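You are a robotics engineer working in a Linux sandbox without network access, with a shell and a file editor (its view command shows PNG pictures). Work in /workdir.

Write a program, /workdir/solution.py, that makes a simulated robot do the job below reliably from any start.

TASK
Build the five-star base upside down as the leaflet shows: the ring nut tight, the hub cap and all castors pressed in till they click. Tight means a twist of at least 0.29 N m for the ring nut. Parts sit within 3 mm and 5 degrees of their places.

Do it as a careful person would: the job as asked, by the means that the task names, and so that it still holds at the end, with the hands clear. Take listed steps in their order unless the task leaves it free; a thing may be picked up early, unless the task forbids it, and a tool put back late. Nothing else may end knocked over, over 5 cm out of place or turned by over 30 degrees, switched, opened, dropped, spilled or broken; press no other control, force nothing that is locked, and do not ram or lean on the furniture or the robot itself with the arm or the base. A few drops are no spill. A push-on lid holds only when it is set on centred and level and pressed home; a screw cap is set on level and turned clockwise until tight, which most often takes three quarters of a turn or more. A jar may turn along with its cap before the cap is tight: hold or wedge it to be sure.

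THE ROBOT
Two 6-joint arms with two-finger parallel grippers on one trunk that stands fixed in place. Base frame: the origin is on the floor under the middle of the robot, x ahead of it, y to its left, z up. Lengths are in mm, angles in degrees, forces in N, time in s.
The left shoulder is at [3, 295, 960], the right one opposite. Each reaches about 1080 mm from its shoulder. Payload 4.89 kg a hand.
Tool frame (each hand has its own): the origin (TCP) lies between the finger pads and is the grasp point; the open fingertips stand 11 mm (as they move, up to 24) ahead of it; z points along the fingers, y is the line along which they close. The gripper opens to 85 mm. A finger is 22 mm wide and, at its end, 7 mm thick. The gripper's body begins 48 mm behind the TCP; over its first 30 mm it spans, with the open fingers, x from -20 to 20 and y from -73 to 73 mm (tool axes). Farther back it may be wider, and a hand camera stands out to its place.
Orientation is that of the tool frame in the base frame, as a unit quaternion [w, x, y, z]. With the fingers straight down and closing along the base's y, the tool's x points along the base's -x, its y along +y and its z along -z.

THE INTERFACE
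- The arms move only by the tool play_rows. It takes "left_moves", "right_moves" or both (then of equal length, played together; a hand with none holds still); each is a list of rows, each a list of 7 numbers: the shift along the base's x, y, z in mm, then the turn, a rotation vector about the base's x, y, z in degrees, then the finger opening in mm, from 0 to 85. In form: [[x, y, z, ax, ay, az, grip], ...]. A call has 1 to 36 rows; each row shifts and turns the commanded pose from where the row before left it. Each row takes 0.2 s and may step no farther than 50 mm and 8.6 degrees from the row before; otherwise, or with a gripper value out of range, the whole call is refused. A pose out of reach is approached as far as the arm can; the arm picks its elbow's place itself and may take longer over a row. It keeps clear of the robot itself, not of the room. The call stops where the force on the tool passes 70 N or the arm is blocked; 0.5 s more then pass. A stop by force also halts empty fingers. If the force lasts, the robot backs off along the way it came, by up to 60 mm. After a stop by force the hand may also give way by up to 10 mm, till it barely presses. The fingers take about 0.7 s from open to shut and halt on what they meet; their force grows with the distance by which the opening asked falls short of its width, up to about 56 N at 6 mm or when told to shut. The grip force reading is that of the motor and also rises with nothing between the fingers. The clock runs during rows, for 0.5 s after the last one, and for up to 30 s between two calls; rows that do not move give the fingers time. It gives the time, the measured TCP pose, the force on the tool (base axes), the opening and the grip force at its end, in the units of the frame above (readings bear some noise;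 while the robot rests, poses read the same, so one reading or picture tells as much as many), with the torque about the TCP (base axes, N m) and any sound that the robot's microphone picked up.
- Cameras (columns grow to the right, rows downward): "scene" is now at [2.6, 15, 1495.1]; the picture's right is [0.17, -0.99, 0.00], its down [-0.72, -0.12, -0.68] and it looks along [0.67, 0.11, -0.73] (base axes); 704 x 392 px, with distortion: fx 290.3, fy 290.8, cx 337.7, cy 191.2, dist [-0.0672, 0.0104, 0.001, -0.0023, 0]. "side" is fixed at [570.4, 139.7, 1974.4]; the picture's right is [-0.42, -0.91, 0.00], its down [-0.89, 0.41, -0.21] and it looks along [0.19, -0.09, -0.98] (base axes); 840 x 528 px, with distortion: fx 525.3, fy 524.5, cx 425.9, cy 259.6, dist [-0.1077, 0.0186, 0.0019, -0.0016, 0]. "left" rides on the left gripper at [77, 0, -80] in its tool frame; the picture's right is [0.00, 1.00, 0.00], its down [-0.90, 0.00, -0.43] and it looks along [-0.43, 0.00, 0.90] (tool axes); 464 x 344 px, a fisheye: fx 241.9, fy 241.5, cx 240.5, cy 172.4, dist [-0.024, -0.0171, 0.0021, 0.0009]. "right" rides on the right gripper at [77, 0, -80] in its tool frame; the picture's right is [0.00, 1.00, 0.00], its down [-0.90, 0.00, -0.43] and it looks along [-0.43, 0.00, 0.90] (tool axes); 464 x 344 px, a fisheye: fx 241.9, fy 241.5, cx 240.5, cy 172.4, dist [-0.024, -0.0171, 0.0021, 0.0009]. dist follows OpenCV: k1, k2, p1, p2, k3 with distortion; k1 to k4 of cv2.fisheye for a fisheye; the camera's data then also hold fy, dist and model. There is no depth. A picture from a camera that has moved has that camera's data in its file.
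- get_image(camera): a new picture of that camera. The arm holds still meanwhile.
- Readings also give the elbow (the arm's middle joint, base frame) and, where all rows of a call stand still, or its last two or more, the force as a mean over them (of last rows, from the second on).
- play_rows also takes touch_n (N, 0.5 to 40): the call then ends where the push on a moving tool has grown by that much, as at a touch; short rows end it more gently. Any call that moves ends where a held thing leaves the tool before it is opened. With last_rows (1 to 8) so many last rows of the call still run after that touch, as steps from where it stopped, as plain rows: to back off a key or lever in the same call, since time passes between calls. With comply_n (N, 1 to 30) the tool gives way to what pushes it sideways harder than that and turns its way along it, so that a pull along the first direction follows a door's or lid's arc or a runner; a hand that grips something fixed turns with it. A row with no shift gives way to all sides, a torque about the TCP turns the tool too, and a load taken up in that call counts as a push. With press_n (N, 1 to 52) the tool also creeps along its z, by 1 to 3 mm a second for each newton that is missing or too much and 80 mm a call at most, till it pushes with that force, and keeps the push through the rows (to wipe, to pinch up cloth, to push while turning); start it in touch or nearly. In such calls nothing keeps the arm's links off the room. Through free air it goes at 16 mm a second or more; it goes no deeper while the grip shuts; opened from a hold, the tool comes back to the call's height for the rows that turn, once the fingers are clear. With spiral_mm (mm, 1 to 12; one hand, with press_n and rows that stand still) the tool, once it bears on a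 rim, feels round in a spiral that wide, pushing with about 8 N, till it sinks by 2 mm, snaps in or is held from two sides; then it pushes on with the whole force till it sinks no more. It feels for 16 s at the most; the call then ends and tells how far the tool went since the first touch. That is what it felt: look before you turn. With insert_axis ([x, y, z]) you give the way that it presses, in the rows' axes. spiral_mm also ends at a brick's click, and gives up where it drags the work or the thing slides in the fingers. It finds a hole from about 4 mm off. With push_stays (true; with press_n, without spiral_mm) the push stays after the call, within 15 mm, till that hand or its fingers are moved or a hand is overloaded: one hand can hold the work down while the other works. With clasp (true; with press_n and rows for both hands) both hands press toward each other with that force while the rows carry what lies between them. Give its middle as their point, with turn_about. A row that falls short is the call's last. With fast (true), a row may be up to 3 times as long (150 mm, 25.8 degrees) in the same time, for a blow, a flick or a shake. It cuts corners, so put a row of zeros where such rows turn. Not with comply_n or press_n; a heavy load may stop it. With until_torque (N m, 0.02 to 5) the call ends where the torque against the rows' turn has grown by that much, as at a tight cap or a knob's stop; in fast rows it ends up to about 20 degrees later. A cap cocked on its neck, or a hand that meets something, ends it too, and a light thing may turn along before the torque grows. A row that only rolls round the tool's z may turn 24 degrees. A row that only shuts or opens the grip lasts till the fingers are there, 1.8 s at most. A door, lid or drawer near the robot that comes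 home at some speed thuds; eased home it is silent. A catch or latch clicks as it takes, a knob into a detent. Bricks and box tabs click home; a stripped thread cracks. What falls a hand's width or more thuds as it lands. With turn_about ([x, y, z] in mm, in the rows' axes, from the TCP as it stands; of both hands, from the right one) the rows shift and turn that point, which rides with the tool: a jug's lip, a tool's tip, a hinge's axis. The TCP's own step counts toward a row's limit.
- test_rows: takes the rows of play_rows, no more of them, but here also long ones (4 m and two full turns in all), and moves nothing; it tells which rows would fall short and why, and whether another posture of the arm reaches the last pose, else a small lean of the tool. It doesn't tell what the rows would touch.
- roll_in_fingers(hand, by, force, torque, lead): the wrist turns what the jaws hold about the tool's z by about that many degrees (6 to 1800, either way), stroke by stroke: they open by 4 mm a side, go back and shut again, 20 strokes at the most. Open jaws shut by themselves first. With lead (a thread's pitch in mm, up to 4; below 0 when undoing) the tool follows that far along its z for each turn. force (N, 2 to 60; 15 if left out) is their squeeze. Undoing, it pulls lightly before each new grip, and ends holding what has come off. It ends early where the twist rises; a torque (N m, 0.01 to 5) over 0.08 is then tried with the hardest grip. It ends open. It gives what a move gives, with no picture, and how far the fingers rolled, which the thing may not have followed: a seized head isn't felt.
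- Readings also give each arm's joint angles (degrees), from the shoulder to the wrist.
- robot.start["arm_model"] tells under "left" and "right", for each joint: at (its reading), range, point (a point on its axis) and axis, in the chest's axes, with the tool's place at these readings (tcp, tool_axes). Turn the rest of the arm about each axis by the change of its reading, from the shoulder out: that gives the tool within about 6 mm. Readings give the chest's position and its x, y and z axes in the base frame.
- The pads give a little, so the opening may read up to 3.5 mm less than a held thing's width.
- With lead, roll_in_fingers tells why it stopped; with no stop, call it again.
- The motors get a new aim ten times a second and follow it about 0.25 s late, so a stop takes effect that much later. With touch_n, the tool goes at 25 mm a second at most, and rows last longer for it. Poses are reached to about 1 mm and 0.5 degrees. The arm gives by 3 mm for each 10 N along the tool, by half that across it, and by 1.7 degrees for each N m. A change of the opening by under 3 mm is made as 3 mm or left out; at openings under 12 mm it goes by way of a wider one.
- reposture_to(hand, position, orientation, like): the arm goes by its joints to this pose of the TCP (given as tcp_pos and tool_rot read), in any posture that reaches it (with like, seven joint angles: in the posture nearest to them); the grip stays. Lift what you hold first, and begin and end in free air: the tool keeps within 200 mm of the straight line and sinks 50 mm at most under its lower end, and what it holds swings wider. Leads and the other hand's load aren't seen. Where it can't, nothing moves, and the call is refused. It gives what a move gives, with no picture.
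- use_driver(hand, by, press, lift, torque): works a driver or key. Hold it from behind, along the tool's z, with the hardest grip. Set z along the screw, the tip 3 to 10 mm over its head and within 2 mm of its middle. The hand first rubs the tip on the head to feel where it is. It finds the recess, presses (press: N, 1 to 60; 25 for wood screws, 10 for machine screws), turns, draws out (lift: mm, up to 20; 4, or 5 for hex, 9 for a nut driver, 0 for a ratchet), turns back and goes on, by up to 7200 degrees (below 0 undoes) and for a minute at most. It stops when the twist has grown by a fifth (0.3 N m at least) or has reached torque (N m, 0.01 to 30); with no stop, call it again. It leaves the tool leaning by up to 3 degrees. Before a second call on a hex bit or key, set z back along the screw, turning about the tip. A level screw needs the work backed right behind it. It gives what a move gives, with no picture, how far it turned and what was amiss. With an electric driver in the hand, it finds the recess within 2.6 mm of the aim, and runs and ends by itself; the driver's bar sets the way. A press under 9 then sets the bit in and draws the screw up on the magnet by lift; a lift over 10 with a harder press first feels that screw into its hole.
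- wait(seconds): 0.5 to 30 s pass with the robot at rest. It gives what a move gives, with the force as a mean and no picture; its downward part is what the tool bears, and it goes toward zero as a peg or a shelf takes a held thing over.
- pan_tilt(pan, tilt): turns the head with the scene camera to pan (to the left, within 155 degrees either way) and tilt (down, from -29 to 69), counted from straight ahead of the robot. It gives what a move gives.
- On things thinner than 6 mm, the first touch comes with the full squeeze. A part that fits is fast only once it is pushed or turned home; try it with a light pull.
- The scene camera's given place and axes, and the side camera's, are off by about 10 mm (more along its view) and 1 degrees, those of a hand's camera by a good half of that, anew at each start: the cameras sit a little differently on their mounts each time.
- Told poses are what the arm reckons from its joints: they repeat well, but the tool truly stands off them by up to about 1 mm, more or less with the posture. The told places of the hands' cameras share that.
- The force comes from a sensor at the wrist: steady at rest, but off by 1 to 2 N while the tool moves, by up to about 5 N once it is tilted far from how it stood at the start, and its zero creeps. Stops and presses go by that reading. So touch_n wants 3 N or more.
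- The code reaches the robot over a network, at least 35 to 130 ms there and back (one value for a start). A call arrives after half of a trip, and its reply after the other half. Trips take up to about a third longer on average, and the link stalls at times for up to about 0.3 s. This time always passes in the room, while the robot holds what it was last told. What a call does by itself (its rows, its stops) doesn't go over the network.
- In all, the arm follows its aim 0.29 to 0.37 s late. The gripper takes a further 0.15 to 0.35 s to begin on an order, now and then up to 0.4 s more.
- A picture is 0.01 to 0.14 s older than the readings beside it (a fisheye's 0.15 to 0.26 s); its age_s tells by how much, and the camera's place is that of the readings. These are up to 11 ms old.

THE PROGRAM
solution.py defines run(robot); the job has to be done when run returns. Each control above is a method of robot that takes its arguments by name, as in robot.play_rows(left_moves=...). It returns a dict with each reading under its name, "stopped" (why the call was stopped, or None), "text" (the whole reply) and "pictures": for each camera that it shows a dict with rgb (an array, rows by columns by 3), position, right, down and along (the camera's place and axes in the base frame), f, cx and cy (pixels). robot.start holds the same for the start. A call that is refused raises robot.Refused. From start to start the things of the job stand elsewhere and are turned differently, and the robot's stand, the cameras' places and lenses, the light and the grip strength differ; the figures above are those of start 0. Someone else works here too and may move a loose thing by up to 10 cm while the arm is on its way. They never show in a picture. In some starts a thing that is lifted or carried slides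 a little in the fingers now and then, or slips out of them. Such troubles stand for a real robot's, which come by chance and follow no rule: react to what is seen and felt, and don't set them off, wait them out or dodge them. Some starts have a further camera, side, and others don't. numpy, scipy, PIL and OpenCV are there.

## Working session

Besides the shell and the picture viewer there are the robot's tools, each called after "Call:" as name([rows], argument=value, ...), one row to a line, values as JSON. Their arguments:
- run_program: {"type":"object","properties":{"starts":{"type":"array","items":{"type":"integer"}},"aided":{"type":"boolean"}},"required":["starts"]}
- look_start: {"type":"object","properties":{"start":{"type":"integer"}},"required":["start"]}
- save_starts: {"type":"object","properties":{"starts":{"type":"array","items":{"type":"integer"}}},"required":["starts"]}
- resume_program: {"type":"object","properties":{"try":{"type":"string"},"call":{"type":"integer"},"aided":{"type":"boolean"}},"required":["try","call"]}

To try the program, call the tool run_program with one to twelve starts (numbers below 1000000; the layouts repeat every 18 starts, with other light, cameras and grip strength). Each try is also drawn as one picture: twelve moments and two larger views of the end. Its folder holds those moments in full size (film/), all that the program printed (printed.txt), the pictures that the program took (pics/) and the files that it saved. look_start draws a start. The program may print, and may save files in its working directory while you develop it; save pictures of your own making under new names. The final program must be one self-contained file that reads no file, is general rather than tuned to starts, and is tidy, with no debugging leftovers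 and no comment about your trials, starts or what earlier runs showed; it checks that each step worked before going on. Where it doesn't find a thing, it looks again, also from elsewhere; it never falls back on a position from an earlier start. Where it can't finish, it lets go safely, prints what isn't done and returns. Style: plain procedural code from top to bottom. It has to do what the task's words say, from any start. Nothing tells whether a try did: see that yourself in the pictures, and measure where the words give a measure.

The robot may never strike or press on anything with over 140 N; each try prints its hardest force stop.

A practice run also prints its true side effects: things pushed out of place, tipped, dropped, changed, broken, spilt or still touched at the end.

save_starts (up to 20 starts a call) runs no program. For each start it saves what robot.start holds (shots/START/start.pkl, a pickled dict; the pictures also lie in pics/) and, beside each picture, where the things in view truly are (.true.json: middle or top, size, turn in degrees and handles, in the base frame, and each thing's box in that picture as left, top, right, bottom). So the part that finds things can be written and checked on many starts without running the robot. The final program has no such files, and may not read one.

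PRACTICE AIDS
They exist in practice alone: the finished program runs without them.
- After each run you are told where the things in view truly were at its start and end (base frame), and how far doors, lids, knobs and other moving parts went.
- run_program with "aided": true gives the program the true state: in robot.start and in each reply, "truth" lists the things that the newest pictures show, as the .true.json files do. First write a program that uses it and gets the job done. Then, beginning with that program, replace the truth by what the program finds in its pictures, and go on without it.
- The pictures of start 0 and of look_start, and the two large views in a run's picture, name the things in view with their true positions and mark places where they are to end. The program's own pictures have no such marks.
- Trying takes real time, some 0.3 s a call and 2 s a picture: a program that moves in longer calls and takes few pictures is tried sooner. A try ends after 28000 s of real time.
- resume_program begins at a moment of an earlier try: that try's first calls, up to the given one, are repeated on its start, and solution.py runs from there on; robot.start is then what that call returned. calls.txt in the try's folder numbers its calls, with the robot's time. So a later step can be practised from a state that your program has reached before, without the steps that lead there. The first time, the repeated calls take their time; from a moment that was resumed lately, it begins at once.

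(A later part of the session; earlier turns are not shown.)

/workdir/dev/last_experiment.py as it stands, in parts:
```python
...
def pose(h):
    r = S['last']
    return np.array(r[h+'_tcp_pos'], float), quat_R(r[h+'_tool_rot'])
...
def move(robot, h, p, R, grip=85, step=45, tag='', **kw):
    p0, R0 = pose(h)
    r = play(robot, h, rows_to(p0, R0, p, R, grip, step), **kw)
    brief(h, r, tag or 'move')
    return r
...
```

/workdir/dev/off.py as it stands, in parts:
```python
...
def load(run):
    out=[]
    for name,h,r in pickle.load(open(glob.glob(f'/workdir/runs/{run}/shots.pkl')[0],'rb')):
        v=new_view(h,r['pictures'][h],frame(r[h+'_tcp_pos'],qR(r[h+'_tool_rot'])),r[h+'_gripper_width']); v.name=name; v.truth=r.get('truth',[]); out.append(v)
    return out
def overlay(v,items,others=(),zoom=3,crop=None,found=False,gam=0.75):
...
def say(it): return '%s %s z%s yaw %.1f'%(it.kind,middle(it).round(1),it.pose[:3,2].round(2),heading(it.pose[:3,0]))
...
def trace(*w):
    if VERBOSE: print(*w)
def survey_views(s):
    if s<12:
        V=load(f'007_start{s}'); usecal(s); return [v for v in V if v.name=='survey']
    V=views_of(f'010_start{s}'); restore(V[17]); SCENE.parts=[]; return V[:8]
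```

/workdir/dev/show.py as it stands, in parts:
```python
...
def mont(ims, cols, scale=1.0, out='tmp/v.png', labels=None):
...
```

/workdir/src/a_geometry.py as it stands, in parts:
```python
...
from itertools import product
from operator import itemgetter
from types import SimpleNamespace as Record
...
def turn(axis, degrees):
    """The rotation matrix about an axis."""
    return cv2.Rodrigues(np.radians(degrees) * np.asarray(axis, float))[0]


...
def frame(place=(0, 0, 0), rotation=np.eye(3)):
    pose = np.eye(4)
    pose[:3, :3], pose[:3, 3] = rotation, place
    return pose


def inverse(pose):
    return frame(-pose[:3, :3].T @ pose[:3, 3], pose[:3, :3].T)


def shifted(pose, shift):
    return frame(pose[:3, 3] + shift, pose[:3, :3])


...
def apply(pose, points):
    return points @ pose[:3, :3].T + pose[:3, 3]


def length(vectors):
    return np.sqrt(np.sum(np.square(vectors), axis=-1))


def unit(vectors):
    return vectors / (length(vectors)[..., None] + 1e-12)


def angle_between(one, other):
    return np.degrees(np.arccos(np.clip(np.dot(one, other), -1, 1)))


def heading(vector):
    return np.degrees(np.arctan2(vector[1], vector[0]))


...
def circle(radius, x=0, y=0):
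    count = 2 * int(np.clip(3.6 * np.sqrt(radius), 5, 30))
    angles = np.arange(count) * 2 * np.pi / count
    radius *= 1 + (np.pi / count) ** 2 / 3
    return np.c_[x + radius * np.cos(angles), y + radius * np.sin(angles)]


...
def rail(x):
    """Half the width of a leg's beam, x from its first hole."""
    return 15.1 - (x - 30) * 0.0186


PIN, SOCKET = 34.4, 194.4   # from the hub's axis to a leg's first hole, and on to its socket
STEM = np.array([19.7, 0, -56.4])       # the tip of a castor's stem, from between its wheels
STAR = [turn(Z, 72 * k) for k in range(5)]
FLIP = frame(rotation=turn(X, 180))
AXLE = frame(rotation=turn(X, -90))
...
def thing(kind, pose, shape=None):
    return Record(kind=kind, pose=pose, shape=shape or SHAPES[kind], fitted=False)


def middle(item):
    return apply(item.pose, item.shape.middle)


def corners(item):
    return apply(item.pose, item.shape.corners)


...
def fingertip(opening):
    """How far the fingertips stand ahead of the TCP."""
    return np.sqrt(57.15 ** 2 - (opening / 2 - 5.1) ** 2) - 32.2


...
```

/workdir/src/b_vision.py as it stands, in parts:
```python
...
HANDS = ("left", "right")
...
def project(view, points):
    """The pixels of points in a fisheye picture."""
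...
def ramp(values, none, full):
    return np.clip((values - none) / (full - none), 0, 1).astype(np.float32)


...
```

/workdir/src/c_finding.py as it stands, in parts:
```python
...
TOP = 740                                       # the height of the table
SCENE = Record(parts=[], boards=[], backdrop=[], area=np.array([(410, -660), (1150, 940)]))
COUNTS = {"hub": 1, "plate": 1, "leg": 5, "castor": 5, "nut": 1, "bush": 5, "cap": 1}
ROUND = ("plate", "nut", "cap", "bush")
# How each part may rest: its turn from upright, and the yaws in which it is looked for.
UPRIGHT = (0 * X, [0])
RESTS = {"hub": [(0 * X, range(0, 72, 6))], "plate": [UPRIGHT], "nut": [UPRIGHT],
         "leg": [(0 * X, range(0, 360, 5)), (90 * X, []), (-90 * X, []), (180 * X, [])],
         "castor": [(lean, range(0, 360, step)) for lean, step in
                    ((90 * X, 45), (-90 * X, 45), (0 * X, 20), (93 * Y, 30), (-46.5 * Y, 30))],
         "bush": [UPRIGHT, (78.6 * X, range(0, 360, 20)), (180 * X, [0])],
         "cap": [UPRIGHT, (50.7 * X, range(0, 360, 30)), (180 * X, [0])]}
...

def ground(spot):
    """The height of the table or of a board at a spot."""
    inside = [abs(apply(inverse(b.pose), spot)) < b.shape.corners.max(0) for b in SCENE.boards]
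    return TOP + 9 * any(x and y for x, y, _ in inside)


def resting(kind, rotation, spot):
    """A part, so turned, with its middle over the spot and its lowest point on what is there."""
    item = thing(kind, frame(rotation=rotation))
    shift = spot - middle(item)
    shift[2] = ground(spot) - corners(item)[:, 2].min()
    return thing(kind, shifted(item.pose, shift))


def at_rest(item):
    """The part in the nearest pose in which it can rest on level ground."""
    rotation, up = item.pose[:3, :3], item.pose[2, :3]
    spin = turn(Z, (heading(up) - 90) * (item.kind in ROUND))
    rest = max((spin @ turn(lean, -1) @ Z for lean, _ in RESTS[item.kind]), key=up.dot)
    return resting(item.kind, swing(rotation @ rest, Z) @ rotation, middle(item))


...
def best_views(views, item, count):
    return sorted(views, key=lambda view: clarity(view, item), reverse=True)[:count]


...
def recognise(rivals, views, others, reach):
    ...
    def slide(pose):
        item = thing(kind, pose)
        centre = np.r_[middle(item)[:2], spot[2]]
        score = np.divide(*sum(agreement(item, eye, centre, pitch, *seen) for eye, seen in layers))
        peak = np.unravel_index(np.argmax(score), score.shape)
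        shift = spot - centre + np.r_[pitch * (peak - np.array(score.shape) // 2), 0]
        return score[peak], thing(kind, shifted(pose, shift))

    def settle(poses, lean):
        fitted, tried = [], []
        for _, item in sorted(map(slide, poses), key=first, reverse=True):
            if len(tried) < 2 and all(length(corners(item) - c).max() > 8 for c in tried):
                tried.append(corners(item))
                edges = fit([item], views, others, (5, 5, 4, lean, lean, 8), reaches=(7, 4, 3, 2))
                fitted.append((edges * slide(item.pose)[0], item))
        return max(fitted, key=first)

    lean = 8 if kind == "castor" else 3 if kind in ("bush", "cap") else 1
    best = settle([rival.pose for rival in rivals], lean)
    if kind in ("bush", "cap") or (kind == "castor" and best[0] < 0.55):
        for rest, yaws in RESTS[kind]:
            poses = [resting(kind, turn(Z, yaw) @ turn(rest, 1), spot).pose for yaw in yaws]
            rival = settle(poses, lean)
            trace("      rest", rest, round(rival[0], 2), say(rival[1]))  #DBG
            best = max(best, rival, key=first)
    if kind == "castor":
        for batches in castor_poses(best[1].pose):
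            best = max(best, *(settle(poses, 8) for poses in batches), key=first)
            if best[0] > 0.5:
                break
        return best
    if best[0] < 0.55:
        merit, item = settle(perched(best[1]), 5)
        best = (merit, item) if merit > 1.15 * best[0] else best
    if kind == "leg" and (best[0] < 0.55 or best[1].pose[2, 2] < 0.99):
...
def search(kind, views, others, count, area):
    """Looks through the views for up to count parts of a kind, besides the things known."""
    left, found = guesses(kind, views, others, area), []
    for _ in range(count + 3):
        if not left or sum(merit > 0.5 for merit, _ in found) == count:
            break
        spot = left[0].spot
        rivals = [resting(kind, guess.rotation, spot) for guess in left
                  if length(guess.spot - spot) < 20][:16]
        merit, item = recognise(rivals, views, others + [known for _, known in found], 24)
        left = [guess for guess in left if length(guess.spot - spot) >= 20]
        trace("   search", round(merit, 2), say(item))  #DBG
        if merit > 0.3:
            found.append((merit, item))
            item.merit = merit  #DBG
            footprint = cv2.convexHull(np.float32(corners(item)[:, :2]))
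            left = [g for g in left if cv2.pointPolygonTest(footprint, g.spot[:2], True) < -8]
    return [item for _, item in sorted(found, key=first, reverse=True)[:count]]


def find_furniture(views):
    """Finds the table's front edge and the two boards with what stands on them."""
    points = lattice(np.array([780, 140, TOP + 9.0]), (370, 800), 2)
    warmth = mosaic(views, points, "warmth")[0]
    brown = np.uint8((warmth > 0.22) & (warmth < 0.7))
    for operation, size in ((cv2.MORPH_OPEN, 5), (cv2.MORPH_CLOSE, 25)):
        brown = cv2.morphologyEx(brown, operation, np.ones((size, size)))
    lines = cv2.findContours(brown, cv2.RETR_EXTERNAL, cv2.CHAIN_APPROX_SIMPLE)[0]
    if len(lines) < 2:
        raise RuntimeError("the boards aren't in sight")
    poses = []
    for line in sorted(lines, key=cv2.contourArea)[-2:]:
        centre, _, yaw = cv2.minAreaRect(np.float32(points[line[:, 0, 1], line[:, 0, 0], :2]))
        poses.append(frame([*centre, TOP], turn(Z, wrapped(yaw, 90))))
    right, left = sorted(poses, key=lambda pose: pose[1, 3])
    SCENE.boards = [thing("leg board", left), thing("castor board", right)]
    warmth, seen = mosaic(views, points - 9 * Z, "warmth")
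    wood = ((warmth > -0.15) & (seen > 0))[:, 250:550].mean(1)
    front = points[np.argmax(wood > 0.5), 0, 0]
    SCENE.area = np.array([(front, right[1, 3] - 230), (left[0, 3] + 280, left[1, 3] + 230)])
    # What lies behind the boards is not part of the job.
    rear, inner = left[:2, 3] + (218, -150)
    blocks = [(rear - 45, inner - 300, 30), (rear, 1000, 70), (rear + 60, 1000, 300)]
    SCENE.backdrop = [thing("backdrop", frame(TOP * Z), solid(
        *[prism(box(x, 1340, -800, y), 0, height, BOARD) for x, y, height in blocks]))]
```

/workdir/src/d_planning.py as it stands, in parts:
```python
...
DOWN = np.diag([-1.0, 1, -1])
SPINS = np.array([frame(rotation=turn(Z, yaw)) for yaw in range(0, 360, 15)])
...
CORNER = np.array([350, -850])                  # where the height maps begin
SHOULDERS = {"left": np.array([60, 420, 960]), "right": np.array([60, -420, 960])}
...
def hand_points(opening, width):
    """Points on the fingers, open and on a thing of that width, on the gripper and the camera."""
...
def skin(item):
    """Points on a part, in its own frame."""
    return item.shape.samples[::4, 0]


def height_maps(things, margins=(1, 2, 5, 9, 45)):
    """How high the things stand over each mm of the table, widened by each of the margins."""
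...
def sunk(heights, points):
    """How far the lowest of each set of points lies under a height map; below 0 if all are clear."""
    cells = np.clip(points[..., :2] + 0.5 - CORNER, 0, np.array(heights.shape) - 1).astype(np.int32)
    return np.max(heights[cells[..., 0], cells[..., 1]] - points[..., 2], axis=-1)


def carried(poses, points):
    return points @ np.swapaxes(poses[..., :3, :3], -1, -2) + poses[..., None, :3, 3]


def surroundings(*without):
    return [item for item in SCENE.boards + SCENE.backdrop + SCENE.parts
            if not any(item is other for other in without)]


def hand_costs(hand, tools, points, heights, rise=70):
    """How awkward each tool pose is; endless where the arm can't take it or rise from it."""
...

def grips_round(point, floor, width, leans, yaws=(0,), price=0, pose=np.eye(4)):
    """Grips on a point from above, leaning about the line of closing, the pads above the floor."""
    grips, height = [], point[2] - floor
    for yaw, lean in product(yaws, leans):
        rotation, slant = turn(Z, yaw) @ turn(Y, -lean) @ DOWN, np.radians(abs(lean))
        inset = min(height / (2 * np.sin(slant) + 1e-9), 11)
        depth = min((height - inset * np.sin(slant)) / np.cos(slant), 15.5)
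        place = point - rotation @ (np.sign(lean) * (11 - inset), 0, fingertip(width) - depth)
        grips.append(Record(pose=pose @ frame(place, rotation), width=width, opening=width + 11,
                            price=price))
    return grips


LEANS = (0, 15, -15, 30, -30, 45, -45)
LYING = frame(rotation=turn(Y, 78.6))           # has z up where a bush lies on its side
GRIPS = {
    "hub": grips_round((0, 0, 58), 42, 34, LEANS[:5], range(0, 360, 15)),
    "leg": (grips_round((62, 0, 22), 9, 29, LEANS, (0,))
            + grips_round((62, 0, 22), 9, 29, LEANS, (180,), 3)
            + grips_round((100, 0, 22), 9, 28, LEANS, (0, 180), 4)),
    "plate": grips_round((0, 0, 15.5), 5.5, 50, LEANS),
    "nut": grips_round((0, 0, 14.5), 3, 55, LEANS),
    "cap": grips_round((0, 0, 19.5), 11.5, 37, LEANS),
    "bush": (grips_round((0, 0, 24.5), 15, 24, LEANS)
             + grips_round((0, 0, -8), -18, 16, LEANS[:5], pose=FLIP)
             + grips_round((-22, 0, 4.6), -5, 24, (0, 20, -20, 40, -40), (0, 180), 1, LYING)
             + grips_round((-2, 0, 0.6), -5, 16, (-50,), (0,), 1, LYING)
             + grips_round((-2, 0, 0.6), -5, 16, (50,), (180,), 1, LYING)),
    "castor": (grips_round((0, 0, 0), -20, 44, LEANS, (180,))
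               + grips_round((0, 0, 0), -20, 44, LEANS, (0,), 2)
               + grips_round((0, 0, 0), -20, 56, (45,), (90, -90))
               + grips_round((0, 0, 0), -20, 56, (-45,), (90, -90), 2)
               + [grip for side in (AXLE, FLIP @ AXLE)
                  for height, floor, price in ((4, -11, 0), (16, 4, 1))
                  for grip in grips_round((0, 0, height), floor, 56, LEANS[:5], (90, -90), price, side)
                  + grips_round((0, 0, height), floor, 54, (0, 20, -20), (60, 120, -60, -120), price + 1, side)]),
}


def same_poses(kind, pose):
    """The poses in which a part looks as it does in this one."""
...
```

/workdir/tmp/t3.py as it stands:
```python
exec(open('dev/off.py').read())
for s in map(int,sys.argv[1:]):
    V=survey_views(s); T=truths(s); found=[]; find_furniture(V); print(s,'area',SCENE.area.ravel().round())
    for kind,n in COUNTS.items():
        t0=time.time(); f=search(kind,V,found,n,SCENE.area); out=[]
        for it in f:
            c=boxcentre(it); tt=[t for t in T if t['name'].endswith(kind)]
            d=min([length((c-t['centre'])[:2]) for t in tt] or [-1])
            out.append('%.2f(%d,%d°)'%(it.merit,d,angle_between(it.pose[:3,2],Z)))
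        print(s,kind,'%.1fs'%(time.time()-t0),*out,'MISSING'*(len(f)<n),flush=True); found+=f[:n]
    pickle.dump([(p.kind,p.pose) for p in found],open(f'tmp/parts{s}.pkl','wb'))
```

```bash
cd /workdir && python3 - <<'E'
p='src/c_finding.py'; s=open(p).read()
old=s[s.index("def ground(spot):"):s.index("def resting(")]
new='''def ground(spots, margin=0):
    """The height of the table or, farther than the margin from its edges, of a board."""
    inside = [abs(apply(inverse(board.pose), spots)) + margin < board.shape.corners.max(0)
              for board in SCENE.boards]
    return TOP + 9 * np.any([within[..., 0] & within[..., 1] for within in inside], axis=0)


'''
s=s.replace(old,new)
s=s.replace('''                fitted.append((edges * slide(item.pose)[0], item))
''','''                buried = np.max(ground(corners(item), 8) - corners(item)[:, 2])
                fitted.append((edges * slide(item.pose)[0] * ramp(buried, 20, 4), item))
''')
open(p,'w').write(s)
E
(python3 tmp/t3.py 0 1 2 3 4 5 6 7 > tmp/o1 2>&1 &  python3 tmp/t3.py 8 9 10 11 12 13 14 15 > tmp/o2 2>&1; wait); cat tmp/o1 tmp/o2 | grep -E "castor|cap|bush|MISS|Error"
```

```text
0 castor 36.2s 0.59(7,77°) 0.56(77,1°) 0.52(6,2°) 0.49(5,87°) 0.46(1,6°) 
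0 bush 3.6s 0.82(1,0°) 0.80(0,0°) 0.69(1,0°) 0.65(1,0°) 0.65(2,0°) 
0 cap 1.3s 0.77(-1,0°) 
1 castor 8.5s 0.67(89,28°) 0.66(3,90°) 0.64(0,90°) 0.58(0,88°) 0.54(1,92°) 
1 bush 3.7s 0.83(1,0°) 0.81(1,0°) 0.81(2,0°) 0.78(1,0°) 0.75(1,0°) 
1 cap 1.3s 0.68(-1,179°) 
2 castor 9.9s 0.71(103,2°) 0.68(1,91°) 0.66(4,72°) 0.62(3,89°) 0.61(1,89°) 
2 bush 3.8s 0.84(2,0°) 0.80(1,0°) 0.75(2,0°) 0.73(1,0°) 0.68(1,0°) 
2 cap 1.4s 0.84(-1,0°) 
3 castor 10.7s 0.68(5,88°) 0.67(162,28°) 0.64(4,90°) 0.63(0,89°) 0.53(3,74°) 
3 bush 6.6s 0.75(1,0°) 0.74(1,0°) 0.73(2,0°) 0.70(2,0°) 0.47(1,179°) 
3 cap 1.4s 0.85(-1,0°) 
4 castor 9.0s 0.70(4,29°) 0.70(0,89°) 0.69(84,29°) 0.64(7,89°) 0.62(6,89°) 
4 bush 3.8s 0.83(1,0°) 0.82(1,0°) 0.81(1,0°) 0.80(1,0°) 0.67(2,78°) 
4 cap 1.3s 0.78(-1,0°) 
5 castor 7.3s 0.70(112,27°) 0.64(8,102°) 0.62(0,90°) 0.59(4,90°) 0.58(7,90°) 
5 bush 3.7s 0.84(2,0°) 0.82(2,0°) 0.80(1,0°) 0.76(1,0°) 0.73(1,0°) 
5 cap 1.3s 0.80(-1,0°) 
6 castor 32.7s 0.75(7,89°) 0.68(91,89°) 0.60(7,89°) 0.52(5,98°) MISSING
6 bush 3.9s 0.86(2,0°) 0.76(2,0°) 0.72(2,0°) 0.71(2,0°) 0.66(2,0°) 
6 cap 1.3s 0.74(-1,0°) 
7 castor 10.7s 0.71(3,89°) 0.64(5,90°) 0.62(71,90°) 0.59(5,88°) 0.57(2,89°) 
7 bush 3.9s 0.78(1,0°) 0.76(1,0°) 0.75(1,0°) 0.73(1,0°) 0.72(1,0°) 
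7 cap 1.4s 0.78(-1,0°) 
8 castor 8.4s 0.72(7,91°) 0.72(3,90°) 0.70(2,90°) 0.57(66,90°) 0.56(3,89°) 
8 bush 3.8s 0.84(2,0°) 0.83(2,0°) 0.78(2,0°) 0.75(2,0°) 0.55(2,78°) 
8 cap 1.3s 0.79(-1,0°) 
9 castor 11.8s 0.72(4,88°) 0.67(75,90°) 0.62(4,91°) 0.61(0,90°) 0.60(3,89°) 
9 bush 3.7s 0.83(1,0°) 0.80(1,0°) 0.79(2,0°) 0.77(2,0°) 0.60(2,78°) 
9 cap 1.3s 0.85(-1,0°) 
10 castor 11.0s 0.64(3,91°) 0.62(83,89°) 0.62(2,89°) 0.61(7,89°) 0.58(5,78°) 
10 bush 3.6s 0.84(0,0°) 0.83(0,0°) 0.82(0,0°) 0.81(0,0°) 0.78(1,0°) 
10 cap 1.3s 0.81(-1,0°) 
11 castor 17.5s 0.74(2,91°) 0.70(177,30°) 0.66(5,89°) 0.58(4,89°) 0.56(6,99°) 
11 bush 4.4s 0.84(0,0°) 0.83(1,0°) 0.83(0,0°) 0.78(0,0°) 0.55(3,77°) 
11 cap 1.5s 0.71(-1,0°) 
12 castor 7.5s 0.71(4,89°) 0.71(110,89°) 0.67(3,91°) 0.62(6,89°) 0.62(5,77°) 
12 bush 3.8s 0.88(0,0°) 0.81(1,0°) 0.73(1,0°) 0.56(3,78°) 0.56(1,178°) 
12 cap 1.3s 0.74(-1,0°) 
13 castor 8.7s 0.66(128,32°) 0.64(4,89°) 0.64(7,90°) 0.62(3,90°) 0.61(1,89°) 
13 bush 3.8s 0.77(1,0°) 0.73(1,0°) 0.72(2,0°) 0.68(2,0°) 0.68(1,0°) 
13 cap 1.4s 0.83(-1,0°) 
14 castor 18.9s 0.69(88,90°) 0.62(3,103°) 0.59(2,90°) 0.55(3,89°) 0.51(3,88°) 
14 bush 4.0s 0.82(1,0°) 0.79(1,0°) 0.75(1,0°) 0.68(1,0°) 0.67(1,0°) 
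14 cap 1.4s 0.61(-1,50°) 
15 castor 9.3s 0.70(5,93°) 0.67(122,31°) 0.67(5,97°) 0.62(4,4°) 0.60(6,99°) 
15 bush 3.9s 0.81(1,0°) 0.78(0,0°) 0.74(0,0°) 0.67(0,0°) 0.63(0,0°) 
15 cap 1.4s 0.65(-1,0°) 
```

```bash
cd /workdir && cat > tmp/t33.py <<'E'
exec(open('dev/off.py').read())
for s in (6,):
    V=survey_views(s); find_furniture(V)
    new=[thing(k,p) for k,p in pickle.load(open(f'tmp/parts{s}.pkl','rb'))]
    VERBOSE=True
    search('castor',V,[p for p in new if p.kind in ('hub','plate','leg')],5,SCENE.area)
    VERBOSE=False
ims=[];lab=[]
for s in (0,14):
    V=survey_views(s); find_furniture(V)
    new=[thing(k,p) for k,p in pickle.load(open(f'tmp/parts{s}.pkl','rb'))]
    for it in [p for p in new if p.kind==('castor' if s==0 else 'cap')][-2:]:
      print(s,say(it),it.pose[:3,1])
      for v in best_views(V,it,2):
        im=overlay(v,[],zoom=3,gam=0.6); c=(project(v,middle(it))*3); ims.append(cv2.getRectSubPix(im,(280,280),(float(c[0]),float(c[1])))); lab.append(s)
        ims.append(overlay(v,[it],zoom=3,crop=280,gam=0.6)); lab.append(s)
mont(ims,4,labels=lab,scale=0.85)
E
python3 tmp/t33.py
```

```text
   search 0.75 castor [894.7 -74.1 761.4] z[ 0.87 -0.5   0.01] yaw -119.9
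      rest [90.  0.  0.] 0.35 castor [686.1 -87.8 764.6] z[-1.   -0.01  0.06] yaw -88.8
      rest [-90.  -0.  -0.] 0.52 castor [686.2 -88.6 767.6] z[-0.75  0.64 -0.15] yaw 47.8
      rest [0. 0. 0.] 0.23 castor [683.3 -80.7 799.1] z[0.03 0.08 1.  ] yaw 74.8
      rest [ 0. 93.  0.] 0.2 castor [688.7 -87.5 766.8] z[-0.52 -0.85  0.01] yaw -34.2
      rest [ -0.  -46.5  -0. ] 0.23 castor [688.1 -88.6 766.8] z[-0.48 -0.63  0.62] yaw 67.4
   search 0.52 castor [686.2 -88.6 767.6] z[-0.75  0.64 -0.15] yaw 47.8
   search 0.6 castor [ 845.3 -354.   770. ] z[0.69 0.72 0.  ] yaw -43.9
   search 0.68 castor [ 772.  -286.1  770.2] z[-0.98  0.19  0.  ] yaw 79.0
      rest [90.  0.  0.] 0.08 castor [1119.1  812.9  762.9] z[-1.   -0.01 -0.01] yaw -89.4
      rest [-90.  -0.  -0.] 0.04 castor [1097.4  801.5  763.9] z[ 0.73 -0.68 -0.03] yaw -133.2
      rest [0. 0. 0.] 0.04 castor [1114.7  802.3  795.7] z[ 0.05 -0.06  1.  ] yaw -143.3
      rest [ 0. 93.  0.] 0.06 castor [1088.7  807.   766.2] z[ 0.02 -1.   -0.05] yaw 55.3
      rest [ -0.  -46.5  -0. ] 0.13 castor [1090.4  812.7  765.7] z[-0.02 -0.72  0.69] yaw 91.4
   search 0.13 castor [1090.4  812.7  765.7] z[-0.02 -0.72  0.69] yaw 91.4
      rest [90.  0.  0.] 0.03 castor [1085.9  798.2  762.9] z[ 0.   -1.   -0.03] yaw 0.1
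      rest [-90.  -0.  -0.] 0.03 castor [1085.8  800.1  762.3] z[ 0.7  -0.71 -0.05] yaw -135.2
      rest [0. 0. 0.] 0.05 castor [1084.8  790.6  797. ] z[ 0.06 -0.06  1.  ] yaw -79.3
      rest [ 0. 93.  0.] 0.07 castor [1080.6  803.3  765. ] z[ 0.03 -1.   -0.05] yaw 69.0
      rest [ -0.  -46.5  -0. ] 0.09 castor [1083.6  801.4  768.9] z[ 0.03 -0.73  0.68] yaw 91.0
   search 0.14 castor [1082.1  807.6  767.8] z[-0.08 -0.99  0.12] yaw 142.5
      rest [90.  0.  0.] 0.08 castor [969.6 814.1 762.9] z[-1.    0.02 -0.06] yaw -90.8
      rest [-90.  -0.  -0.] 0.07 castor [969.6 820.  763.4] z[-1.   -0.01 -0.07] yaw 90.7
      rest [0. 0. 0.] 0.08 castor [967.6 801.9 796.9] z[-0.12 -0.01  0.99] yaw 100.9
      rest [ 0. 93.  0.] 0.15 castor [978.  810.4 770.6] z[-1.   -0.01 -0.05] yaw 45.3
      rest [ -0.  -46.5  -0. ] 0.16 castor [972.9 810.1 768.9] z[-0.72 -0.13  0.68] yaw -8.7
   search 0.22 castor [977.9 808.2 771.6] z[-0.99 -0.12  0.11] yaw -55.3
      rest [90.  0.  0.] 0.09 castor [967.9 815.9 760.8] z[-1.    0.02 -0.01] yaw -91.3
      rest [-90.  -0.  -0.] 0.07 castor [969.8 820.8 762.7] z[-1.   -0.01 -0.07] yaw 90.4
      rest [0. 0. 0.] 0.12 castor [959.9 802.7 792.3] z[-0.14  0.01  0.99] yaw -0.7
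      rest [ 0. 93.  0.] 0.14 castor [978.2 810.9 770.2] z[-1.   -0.   -0.04] yaw 29.4
      rest [ -0.  -46.5  -0. ] 0.18 castor [970.6 811.  767.5] z[-0.72 -0.07  0.69] yaw -11.3
   search 0.22 castor [978.6 809.1 770.3] z[-0.99 -0.1   0.11] yaw -54.7
0 castor [ 893.7 -428.9  769.5] z[0.57 0.82 0.04] yaw -35.1 [ 0.02  0.03 -1.  ]
0 castor [ 778.7 -199.8  805.1] z[0.12 0.   0.99] yaw -173.4 [ 0.11 -0.99 -0.01]
14 cap [968.6 538.6 754.4] z[ 0.16 -0.76  0.63] yaw 13.6 [-0.17  0.61  0.77]
```

View /workdir/tmp/v.png

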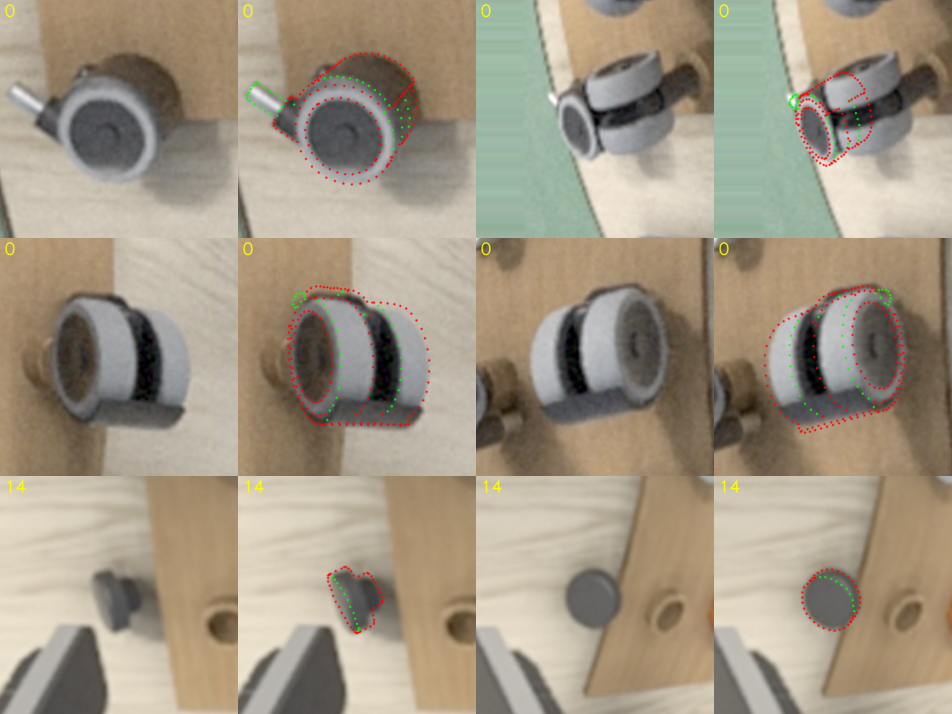

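```bash
cd /workdir && python3 - <<'E'
p='src/c_finding.py'; s=open(p).read()
s=s.replace('''    if kind == "castor":
        for batches in castor_poses''','''    if best[0] < 0.15:
        return best
    if kind == "castor":
        for batches in castor_poses''')
s=s.replace("for _ in range(count + 3):","for _ in range(count + 6):")
s=s.replace("left = [guess for guess in left if length(guess.spot - spot) >= 20]","left = [guess for guess in left if length(guess.spot - spot) > 24]")
s=s.replace("(left[0, 3] + 280, left[1, 3] + 230)","(left[0, 3] + 240, left[1, 3] + 190)")
s=s.replace('''            trace("      rest", rest, round(rival[0], 2), say(rival[1]))  #DBG
''','').replace('''            rival = settle(poses, lean)
            best = max(best, rival, key=first)
''','''            best = max(best, settle(poses, lean), key=first)
''')
open(p,'w').write(s)

p='src/d_planning.py'; s=open(p).read()
s=s.replace('''ROUND = ("plate", "nut", "cap", "bush")
''','')
head=s[:s.index("def grips_round(")]
tail='''def grips_round(point, floor, width, leans, yaws=(0,), price=0, pose=np.eye(4)):
    """Grips on a point from above, leaning about the line of closing, the pads above the floor."""
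    grips, height = [], point[2] - floor
    for yaw, lean in product(yaws, leans):
        rotation, slant = turn(Z, yaw) @ turn(Y, -lean) @ DOWN, np.radians(abs(lean))
        inset = min(height / (2 * np.sin(slant) + 1e-9), 11)
        depth = min((height - inset * np.sin(slant)) / np.cos(slant), 15.5)
        place = point - rotation @ (np.sign(lean) * (11 - inset), 0, fingertip(width) - depth)
        grips.append(Record(pose=pose @ frame(place, rotation), width=width, opening=width + 11,
                            price=price))
    return grips


def leg_grips():
    """Across the beam from above, best near its middle, and from each other face."""
    grips = [grip for x, price in ((88, 0), (62, 1), (120, 3), (165, 6), (15, 6))
             for yaw, extra in ((0, 0), (180, 3))
             for grip in grips_round((x, 0, 22), 9, round(2 * rail(x)) - 4 * (x < 30), LEANS,
                                     (yaw,), price + extra)]
    for roll, x in product((90, -90, 180), (100, 60, 140)):
        face = frame((0, 0, 14.9), turn(X, roll))
        grips += grips_round((x, 0, 9), 2.5, 29, (0, 25, -25), (0, 180), abs(x - 100) / 20, face)
    return grips


def castor_grips():
    """Across the wheels' faces or their treads, from the side of the treads or of a face."""
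    grips = (grips_round((0, 0, 0), -20, 44, LEANS, (180,))
             + grips_round((0, 0, 0), -20, 44, LEANS, (0,), 2)
             + grips_round((-1.85, 0, 0), -20, 54, (45,), (90, -90))
             + grips_round((-1.85, 0, 0), -20, 54, (-45,), (90, -90), 2))
    for spin in (-90, 90):
        grips += grips_round((0, 0, 0), -16, 44, (0, 20, -20, 40, -40), (0, 180), 3,
                             frame(rotation=turn(Y, spin)))
    for face, (height, floor, price) in product((AXLE, FLIP @ AXLE), ((4, -11, 0), (16, 4, 1))):
        point = (-1.85, 0, height)
        grips += grips_round(point, floor, 54, LEANS[:5], (90, -90), price, face)
        grips += grips_round(point, floor, 54, (0, 20, -20), (60, 120, -60, -120), price + 1, face)
    return grips


LEANS = (0, 15, -15, 30, -30, 45, -45)
LYING = frame(rotation=turn(Y, 78.6))           # has z up where a bush lies on its side
GRIPS = {
    "hub": grips_round((0, 0, 58), 42, 34, LEANS[:5], range(0, 360, 15)),
    "leg": leg_grips(),
    "plate": grips_round((0, 0, 15.5), 5.5, 50, LEANS),
    "nut": grips_round((0, 0, 14.5), 3, 55, LEANS),
    "cap": (grips_round((0, 0, 19.5), 11.5, 37, LEANS)
            + grips_round((0, 0, -1.5), -9.5, 20, (45, -45, 58, -58), pose=FLIP)
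            + grips_round((0, 0, -11.5), -19, 37, (45, -45, 58, -58), price=1, pose=FLIP)),
    "bush": (grips_round((0, 0, 24.5), 15, 24, LEANS)
             + grips_round((0, 0, -8), -18, 16, LEANS, pose=FLIP)
             + grips_round((-22, 0, 4.6), -5, 24, (0, 20, -20, 40, -40), (0, 180), 1, LYING)
             + grips_round((-2, 0, 0.6), -5, 16, (-50,), (0,), 1, LYING)
             + grips_round((-2, 0, 0.6), -5, 16, (50,), (180,), 1, LYING)
             + grips_round((-13.5, 0, 3), -4, 27, (0,), (90, -90), 3, frame(rotation=turn(Y, 90)))),
    "castor": castor_grips(),
}
# How far from lying flat a part may be let go; it then tips over the rest of the way.
TIPS = {"leg": 35, "bush": 35, "cap": 24}


def same_poses(kind, pose):
    """The poses in which a part looks as it does in this one."""
    if kind not in ROUND:
        return pose[None]
    y = unit(np.cross(Z + 0.01 * X, pose[:3, 2]))
    return frame(pose[:3, 3], np.array([np.cross(y, pose[:3, 2]), y, pose[:3, 2]]).T) @ SPINS


def grip_costs(kind, poses, heights):
    """The cost of each hand (first axis) on a part in each of the poses with each grip (last)."""
    def cost(hand, grip):
        points = hand_points(grip.opening, grip.width)
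        return grip.price + hand_costs(hand, poses @ grip.pose, points, heights)
    return np.array([np.stack([cost(hand, grip) for grip in GRIPS[kind]], -1) for hand in HANDS])


def free_spots(heights):
    """The spots of the bare table between the boards that have most room round them."""
    free = np.uint8(heights[1] == TOP)
    free[:int(SCENE.area[0, 0] - CORNER[0])] = 0
    left, right = (int(board.pose[1, 3] - CORNER[1]) for board in SCENE.boards)
    free[:, left:] = free[:, :right] = 0
    room, spots = cv2.distanceTransform(free, cv2.DIST_L2, 5), []
    for _ in range(7):
        row, column = np.unravel_index(np.argmax(room), room.shape)
        spots.append(np.array([*(CORNER + (row, column)), TOP], float))
        cv2.circle(room, (int(column), int(row)), 80, 0, -1)
    return spots


def has_room(item, heights):
    return sunk(heights[9], apply(item.pose, skin(item))) < 1


def stopovers(kind, heights):
    """Ways to lay a part down on free spots: for each, its poses at rest, then tipped both ways."""
    poses = []
    for spot, (lean, _) in product(free_spots(heights), RESTS[kind][:4 if kind == "leg" else 2]):
        tip = TIPS.get(kind, 0) * (kind == "leg" or lean.any())
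        for yaw in range(0, 360, 30) if kind not in ROUND or lean.any() else [0]:
            flat, *tipped = (resting(kind, turn(Z, yaw) @ turn(lean + roll * X, 1), spot)
                             for roll in (0, tip, -tip))
            if has_room(flat, heights):
                ways = [flat.pose] + [shifted(t.pose, 4 * Z) for t in tipped if kind in TIPS]
                poses.append([same_poses(kind, pose) for pose in ways])
    return np.array(poses)


def plan(item, goals, stops):
    """For each hand and grip, the cost of getting a part into one of the goal poses, and where
    to take it first if it may be laid down and taken anew so many times on the way."""
    kind, heights = item.kind, height_maps(surroundings(item))
    # A bush is let go above its seat, where the fingertips meet the leg, and slides home.
    costs = grip_costs(kind, frame(8 * Z * (kind == "bush")) @ goals, heights)
    costs[:, (goals[:, None] @ [grip.pose for grip in GRIPS[kind]])[..., 2, 2] > -0.68] = np.inf
    loose = height_maps([p for p in surroundings(item) if not p.fitted], (2,))[2]
    costs[:, sunk(loose, carried(goals, skin(item))) > 2] = np.inf
    if kind == "castor":        # once fitted, it stands in the way of taking others close by
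        for other in parts(kind, False):
            near = length((goals[:, :3, 3] - middle(other))[:, :2]) < 125
            costs[:, near] += 12 * (other is not item)
    ahead, targets, direct = costs.min(1), goals[costs.argmin(1)], np.ones(costs[:, 0].shape, bool)
    rests = stopovers(kind, heights) if stops else []
    if len(rests):
        costs = grip_costs(kind, rests, heights)        # by hand, rest, tip, spin and grip
        costs[:, :, 1:] += 3
        for _ in range(stops):
            onward = (costs[:, :, 0] + ahead[:, None, None]).min((0, 2, 3))
            through = (costs + onward[:, None, None, None] + 6).reshape(2, -1, costs.shape[-1])
            better = through.min(1) < ahead
            targets[better] = rests.reshape(-1, 4, 4)[through.argmin(1)][better]
            ahead, direct = np.minimum(ahead, through.min(1)), direct & ~better
    return Record(ahead=ahead, targets=targets, direct=direct)


def choose(item, way):
    """The cheapest hand and grip to take a part with, given the way on from there."""
    poses = same_poses(item.kind, item.pose)
    costs = grip_costs(item.kind, poses, height_maps(surroundings(item))) + way.ahead[:, None]
    hand, pose, grip = np.unravel_index(np.argmin(costs), costs.shape)
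    return Record(cost=costs.min(), item=item, hand=HANDS[hand], pose=poses[pose],
                  grip=GRIPS[item.kind][grip], target=way.targets[hand, grip],
                  direct=way.direct[hand, grip])


def handiest(items, goals):
    """The cheapest choice for any of the parts; stopovers count only where none is easy."""
    for stops in (0, 2):
        choice = min((choose(item, plan(item, goals, stops)) for item in items),
                     key=attrgetter("cost"))
        if choice.cost < 8:
            break
    trace("choice", choice.hand, round(choice.cost, 1), choice.direct, [g is choice.grip for g in GRIPS[choice.item.kind]].index(True), say(choice.item))  #DBG
    if not np.isfinite(choice.cost):
        raise RuntimeError(f"there is no way to take a {items[0].kind} to its place")
    return choice


def parts(kind, fitted=None):
    return [p for p in SCENE.parts if p.kind == kind and fitted in (None, p.fitted)]


def seats(kind):
    """The places for a kind of part: what carries each, and where on that it lies."""
    if kind == "bush":
        return [(leg, frame((SOCKET, 0, 9.8))) for leg in parts("leg", True)]
    if kind == "castor":
        return [(bush, frame(4.9 * Z)) for bush in parts("bush", True)]
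    if kind == "leg":
        return [(hub, frame(spoke @ X * PIN, spoke)) for hub in parts("hub") for spoke in STAR]
    return [(hub, frame({"plate": 29.8, "nut": 54, "cap": 62.8}[kind] * Z)) for hub in parts("hub")]


def nearest_seat(kind, pose):
    return min(seats(kind), key=lambda pair: length((pair[0].pose @ pair[1] - pose)[:3, 3]))


def goal_poses(kind):
    """All poses in which a part would fill one of the places that are still empty."""
    spins = np.eye(4)[None] if kind == "leg" else SPINS @ frame(-STEM * (kind == "castor"))
    empty = [carrier.pose @ seat for carrier, seat in seats(kind)
             if all(length(middle(thing(kind, carrier.pose @ seat)) - middle(p)) > 90
                    for p in parts(kind, True))]
    return np.array([pose @ spin for pose in empty for spin in spins])


def building_site(hub):
    """The pose of the hub that leaves most room for the star and is within easiest reach; once
    it is set down, it stays unless it gains much by a move."""
    heights = height_maps(surroundings(hub, *parts("leg")), (3, 6, 14, 25, 40))
    front, between = SCENE.area[0, 0], np.mean([board.pose[1, 3] for board in SCENE.boards])
    sites = np.array([hub.pose] + [
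        frame((front + x, between + y, TOP), turn(Z, heading(hub.pose[:3, 0]) + yaw))
        for x, y, yaw in product(range(130, 320, 10), range(-80, 90, 10), range(-36, 36, 4))])
    beam = np.array([(x, y, 0) for x in (60, 90, 120, 150, 180, 205, 229, 243) for y in (-14, 14)])
    star = carried(sites[:, None], np.array([beam @ spoke.T for spoke in STAR]))
    sockets = carried(sites, np.array([spoke @ X * (PIN + SOCKET) for spoke in STAR]))
    costs = sum(price * (sunk(heights[margin], star) > 0).sum(1)
                for margin, price in zip(heights, (30, 8, 3, 1.5, 0.5)))
    overhang = front - sockets[..., 0]
    costs += np.sum(ramp(overhang, -15, 15) + 10 * ramp(overhang, 15, 70), 1)
    costs += np.sum(ramp(length((sockets - SHOULDERS["right"])[..., :2]), 880, 1040), 1)
    costs += 8 * ramp(length((sites[:, :3, 3] - SHOULDERS["left"])[:, :2]), 780, 900)
    if hub.fitted:
        costs[1:] += 20 + length(sockets[1:] - sockets[0]).max(1) / 15
    return sites[np.argmin(costs)]
'''
open(p,'w').write(head+tail)
p='src/a_geometry.py'; s=open(p).read()
s=s.replace("from operator import itemgetter","from operator import attrgetter, itemgetter")
open(p,'w').write(s)
E
cat > tmp/t10.py <<'E'
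exec(open('dev/off.py').read())
for s in map(int,sys.argv[1:]):
    V=survey_views(s); find_furniture(V)
    SCENE.parts=[thing(k,p) for k,p in pickle.load(open(f'tmp/parts{s}.pkl','rb'))]
    for p in SCENE.parts:
        r=at_rest(p)
        if p.kind!='castor' and length(corners(r)-corners(p)).max()<6: p.pose=r.pose
    t0=time.time(); hub=parts('hub')[0]; site=building_site(hub); out=['%d site %s %.0f (%.1fs)'%(s,(site[:2,3]-(SCENE.area[0,0],0)),heading(site[:3,0]),time.time()-t0)]
    c=handiest([hub],np.array([site@frame(rotation=r) for r in STAR])); hub.pose=site; hub.fitted=True; out.append('hub %s %.1f'%(c.hand[0],c.cost))
    for kind in ('leg','plate','nut','cap','bush','castor'):
        o=kind+':'; t0=time.time()
        for n in range(14):
            L=parts(kind,False)
            if not L: break
            try: c=handiest(L,goal_poses(kind))
            except RuntimeError as e: o+=' STUCK%d'%len(L); print(s,[say(p) for p in L]); break
            T=c.pose@c.grip.pose; T2=c.target@c.grip.pose
            o+=' %s%s%.0f(%d>%d)'%(c.hand[0],'' if c.direct else '*',c.cost,angle_between(T[:3,2],-Z)+.5,angle_between(T2[:3,2],-Z)+.5); c.item.pose=c.target; c.item.fitted=c.direct
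            if not c.direct: c.item.pose=at_rest(c.item).pose
        out.append(o+' [%.0fs]'%(time.time()-t0))
    print('\n   '.join([' '.join(out[:2])+' '+out[2],' '.join(out[3:6]),*out[6:]]),flush=True)
E
(python3 tmp/t3.py 0 1 2 3 4 5 6 7 > tmp/o1 2>&1 &  python3 tmp/t3.py 8 9 10 11 12 13 14 15 > tmp/o2 2>&1; wait); cat tmp/o1 tmp/o2 | grep -E "^6 cas|MISS|Error"
(python3 tmp/t10.py 0 1 2 3 4 5 6 7 > tmp/p1 2>&1 &  python3 tmp/t10.py 8 9 10 11 12 13 14 15 > tmp/p2 2>&1; wait); cat tmp/p1 tmp/p2
```

```text
6 castor 16.9s 0.75(7,89°) 0.68(91,89°) 0.60(7,89°) 0.58(4,96°) 0.52(5,98°) 
0 site [190.  116.5] 3 (0.2s) hub l 0.0 leg: l0(0>0) l0(0>0) l0(0>0) l1(0>0) l1(0>0) [4s]
   plate: l1(15>15) [0s] nut: l0(0>0) [0s] cap: l0(0>0) [0s]
   bush: r0(0>0) r0(0>0) l0(0>0) r0(0>0) l3(30>30) [2s]
   castor: r0(7>0) r1(2>0) r4(35>45) r4(47>45) r*11(2>0) l4(45>45) [5s]
1 site [190.   221.86] 3 (0.1s) hub l 0.0 leg: l0(0>0) l0(0>0) l0(0>0) l1(0>0) l1(3>0) [4s]
   plate: l1(15>15) [0s] nut: l0(0>0) [0s] cap: l*15(45>60) l1(28>30) [1s]
   bush: l0(0>0) l0(0>0) r0(0>0) r1(15>15) l1(15>15) [2s]
   castor: r1(14>15) r*10(2>0) l4(45>45) r*11(17>15) l4(45>45) r*12(0>0) l4(45>45) r*12(1>0) l4(45>45) [15s]
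2 site [200.  176.5] 75 (0.2s) hub l 0.0 leg: l0(0>0) l0(0>0) l0(0>0) l1(0>0) l1(0>0) [4s]
   plate: l1(15>15) [0s] nut: l0(0>0) [0s] cap: l0(0>0) [0s]
   bush: r0(0>0) l0(0>0) l0(0>0) r0(0>0) l2(15>15) [2s]
   castor: r0(2>0) r4(44>45) r7(28>45) r*10(1>0) l4(45>45) r*10(1>0) l4(45>45) [8s]
3 site [180. 257.] 4 (0.2s) hub l 0.0 leg: l0(0>0) l0(0>0) l0(0>0) l1(0>0) l1(0>0) [4s]
   plate: l1(0>0) [0s] nut: l0(0>0) [0s] cap: l0(0>0) [0s]
   bush: l0(0>0) r0(0>0) r0(0>0) l0(0>0) r*22(15>52) l*11(20>59) l0(0>0) [5s]
   castor: r1(14>15) l4(29>45) r4(44>45) l*11(15>15) l4(45>45) r*12(0>0) l4(45>45) [8s]
4 site [190.   301.23] -2 (0.1s) hub l 0.0 leg: l0(0>0) l0(0>0) l0(0>0) l1(0>0) l1(0>0) [4s]
   plate: l3(30>30) [0s] nut: l1(15>15) [0s] cap: l0(0>0) [0s]
   bush: l0(0>0) l0(0>0) l0(0>0) r*6(0>0) l0(0>0) r*13(20>59) l2(30>30) [5s]
   castor: r1(14>15) r2(1>30) r*10(1>0) l4(45>45) l*11(15>15) l4(45>45) r*12(1>0) l4(45>45) [10s]
5 site [180.  256.5] 6 (0.1s) hub l 0.0 leg: l0(0>0) l0(0>0) l0(0>0) l1(0>0) l1(0>0) [4s]
   plate: l1(0>0) [0s] nut: l0(0>0) [0s] cap: l0(0>0) [0s]
   bush: r0(0>0) l0(0>0) r0(0>0) l0(0>0) l1(0>0) [2s]
   castor: r1(12>15) r5(59>45) l*11(15>15) l4(45>45) r*11(15>15) l4(45>45) r*12(1>0) l4(45>45) [11s]
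6 site [200.  194.5] 18 (0.2s) hub l 0.0 leg: l0(0>0) l0(0>0) l0(0>0) l0(0>0) l1(0>0) [4s]
   plate: l1(15>15) [0s] nut: l0(0>0) [0s] cap: l0(0>0) [0s]
   bush: l0(0>0) r0(0>0) l1(0>0) l1(15>15) l4(45>45) [2s]
   castor: r5(53>45) r*10(0>0) l4(45>45) r*11(13>15) l4(45>45) r*11(1>0) l4(45>45) r*12(1>0) l4(45>45) [14s]
7 site [200.  266.5] -2 (0.1s) hub l 0.0 leg: l0(0>0) l0(0>0) l0(0>0) l1(0>0) l1(12>15) [4s]
   plate: l2(15>15) [0s] nut: l0(0>0) [0s] cap: l3(15>15) [0s]
   bush: l0(0>0) r0(0>0) l0(0>0) l1(0>0) r*7(0>0) l1(15>15) [3s]
   castor: l4(45>45) l*12(14>15) l4(45>45) r*12(3>0) l4(45>45) r*12(1>0) l4(45>45) r*15(19>20) l4(45>45) [14s]
8 site [190.  266.5] 5 (0.2s) hub l 0.0 leg: l0(0>0) l0(0>0) l0(0>0) l1(0>0) l1(0>0) [4s]
   plate: l1(0>0) [0s] nut: l0(0>0) [0s] cap: l0(0>0) [0s]
   bush: l0(0>0) r0(0>0) l0(0>0) r1(15>15) r*19(0>0) l*11(20>59) l0(0>0) [5s]
   castor: r4(45>45) l5(46>45) l*12(1>0) l4(45>45) l*12(1>0) l4(45>45) l*12(15>0) l4(45>45) [11s]
9 site [190. 210.] 9 (0.2s) hub l 0.5 leg: l0(0>0) l0(0>0) l0(0>0) l1(0>0) l1(0>0) [4s]
   plate: l2(15>15) [0s] nut: l1(15>15) [0s] cap: l0(0>0) [0s]
   bush: l0(0>0) r0(0>0) r1(15>15) l1(15>15) r*13(20>59) l2(30>30) [3s]
   castor: r*11(16>15) r4(45>45) r*12(1>0) l4(45>45) r*15(29>30) r4(45>45) r*15(0>0) l4(45>45) r*12(1>0) l4(45>45) [20s]
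10 site [200.   268.37] 17 (0.2s) hub l 0.0 leg: l0(0>0) l0(0>0) l0(0>0) l1(0>0) l1(0>0) [4s]
   plate: l1(15>15) [0s] nut: l0(0>0) [0s] cap: l0(0>0) [0s]
   bush: r0(0>0) l0(0>0) l0(0>0) l1(15>15) r1(15>15) [2s]
   castor: l4(34>45) l7(46>45) r7(44>45) r*10(12>0) l4(45>45) r*12(1>0) l4(45>45) [8s]
11 site [180.   184.62] 3 (0.1s) hub l 0.6 leg: l0(0>0) l0(0>0) l1(0>0) l1(15>15) l1(0>0) [4s]
   plate: l3(30>30) [0s] nut: l1(15>15) [0s] cap: l1(15>15) [0s]
   bush: l0(0>0) l0(0>0) r1(15>15) l4(45>45) r*14(20>59) l3(30>30) [3s]
   castor: r1(1>30) r*10(15>0) r4(45>45) r*10(2>0) l4(45>45) r*10(1>0) l4(45>45) r*12(31>30) r4(45>45) [13s]
12 site [190.  291.5] 4 (0.1s) hub l 0.0 leg: l0(0>0) l0(0>0) l0(0>0) l1(0>0) l1(0>0) [4s]
   plate: l3(30>30) [0s] nut: l1(15>15) [0s] cap: l1(15>15) [0s]
   bush: l0(0>0) r1(0>0) r2(30>30) r*11(20>59) l0(0>0) l*23(15>51) l*12(20>59) l2(30>30) [7s]
   castor: l4(33>45) r*10(1>0) l4(45>45) l*11(1>0) l4(45>45) l*12(14>0) l4(45>45) r*13(1>0) l4(45>45) [14s]
13 site [190.  164.5] 82 (0.1s) hub l 0.0 leg: l0(0>0) l0(0>0) l0(0>0) l1(0>0) l1(0>0) [4s]
   plate: l1(15>15) [0s] nut: l1(0>0) [0s] cap: l0(0>0) [0s]
   bush: l0(0>0) r0(0>0) r0(0>0) r1(0>0) l2(15>15) [2s]
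   castor: r1(2>30) r5(45>45) r*10(2>0) l4(45>45) r*12(1>0) l4(45>45) r*12(29>30) r4(45>45) [10s]
14 ['castor [962.5 -24.1 766.9] z[-0.01 -1.    0.03] yaw 179.2']
14 site [190.  291.5] 2 (0.1s) hub l 0.0 leg: l0(0>0) l0(0>0) l0(0>0) l1(0>0) l1(0>0) [4s]
   plate: l3(30>30) [0s] nut: l1(15>15) [0s] cap: l2(12>45) [0s]
   bush: r0(0>0) l0(0>0) l0(0>0) r1(15>15) l3(30>30) [2s]
   castor: r5(59>45) r*12(0>0) l4(45>45) r*12(1>0) l4(45>45) l*14(30>30) l4(45>45) STUCK1 [14s]
15 site [200.  151.5] 16 (0.2s) hub l 0.0 leg: l0(0>0) l0(0>0) l0(0>0) l0(0>0) l7(0>0) [4s]
   plate: l1(0>0) [0s] nut: l0(0>0) [0s] cap: l0(0>0) [0s]
   bush: r0(0>0) r0(0>0) r0(0>0) l1(0>0) l5(45>45) [2s]
   castor: r0(4>0) r3(13>45) l6(53>45) r*10(10>0) r4(45>45) r*10(11>0) r4(45>45) [8s]
```

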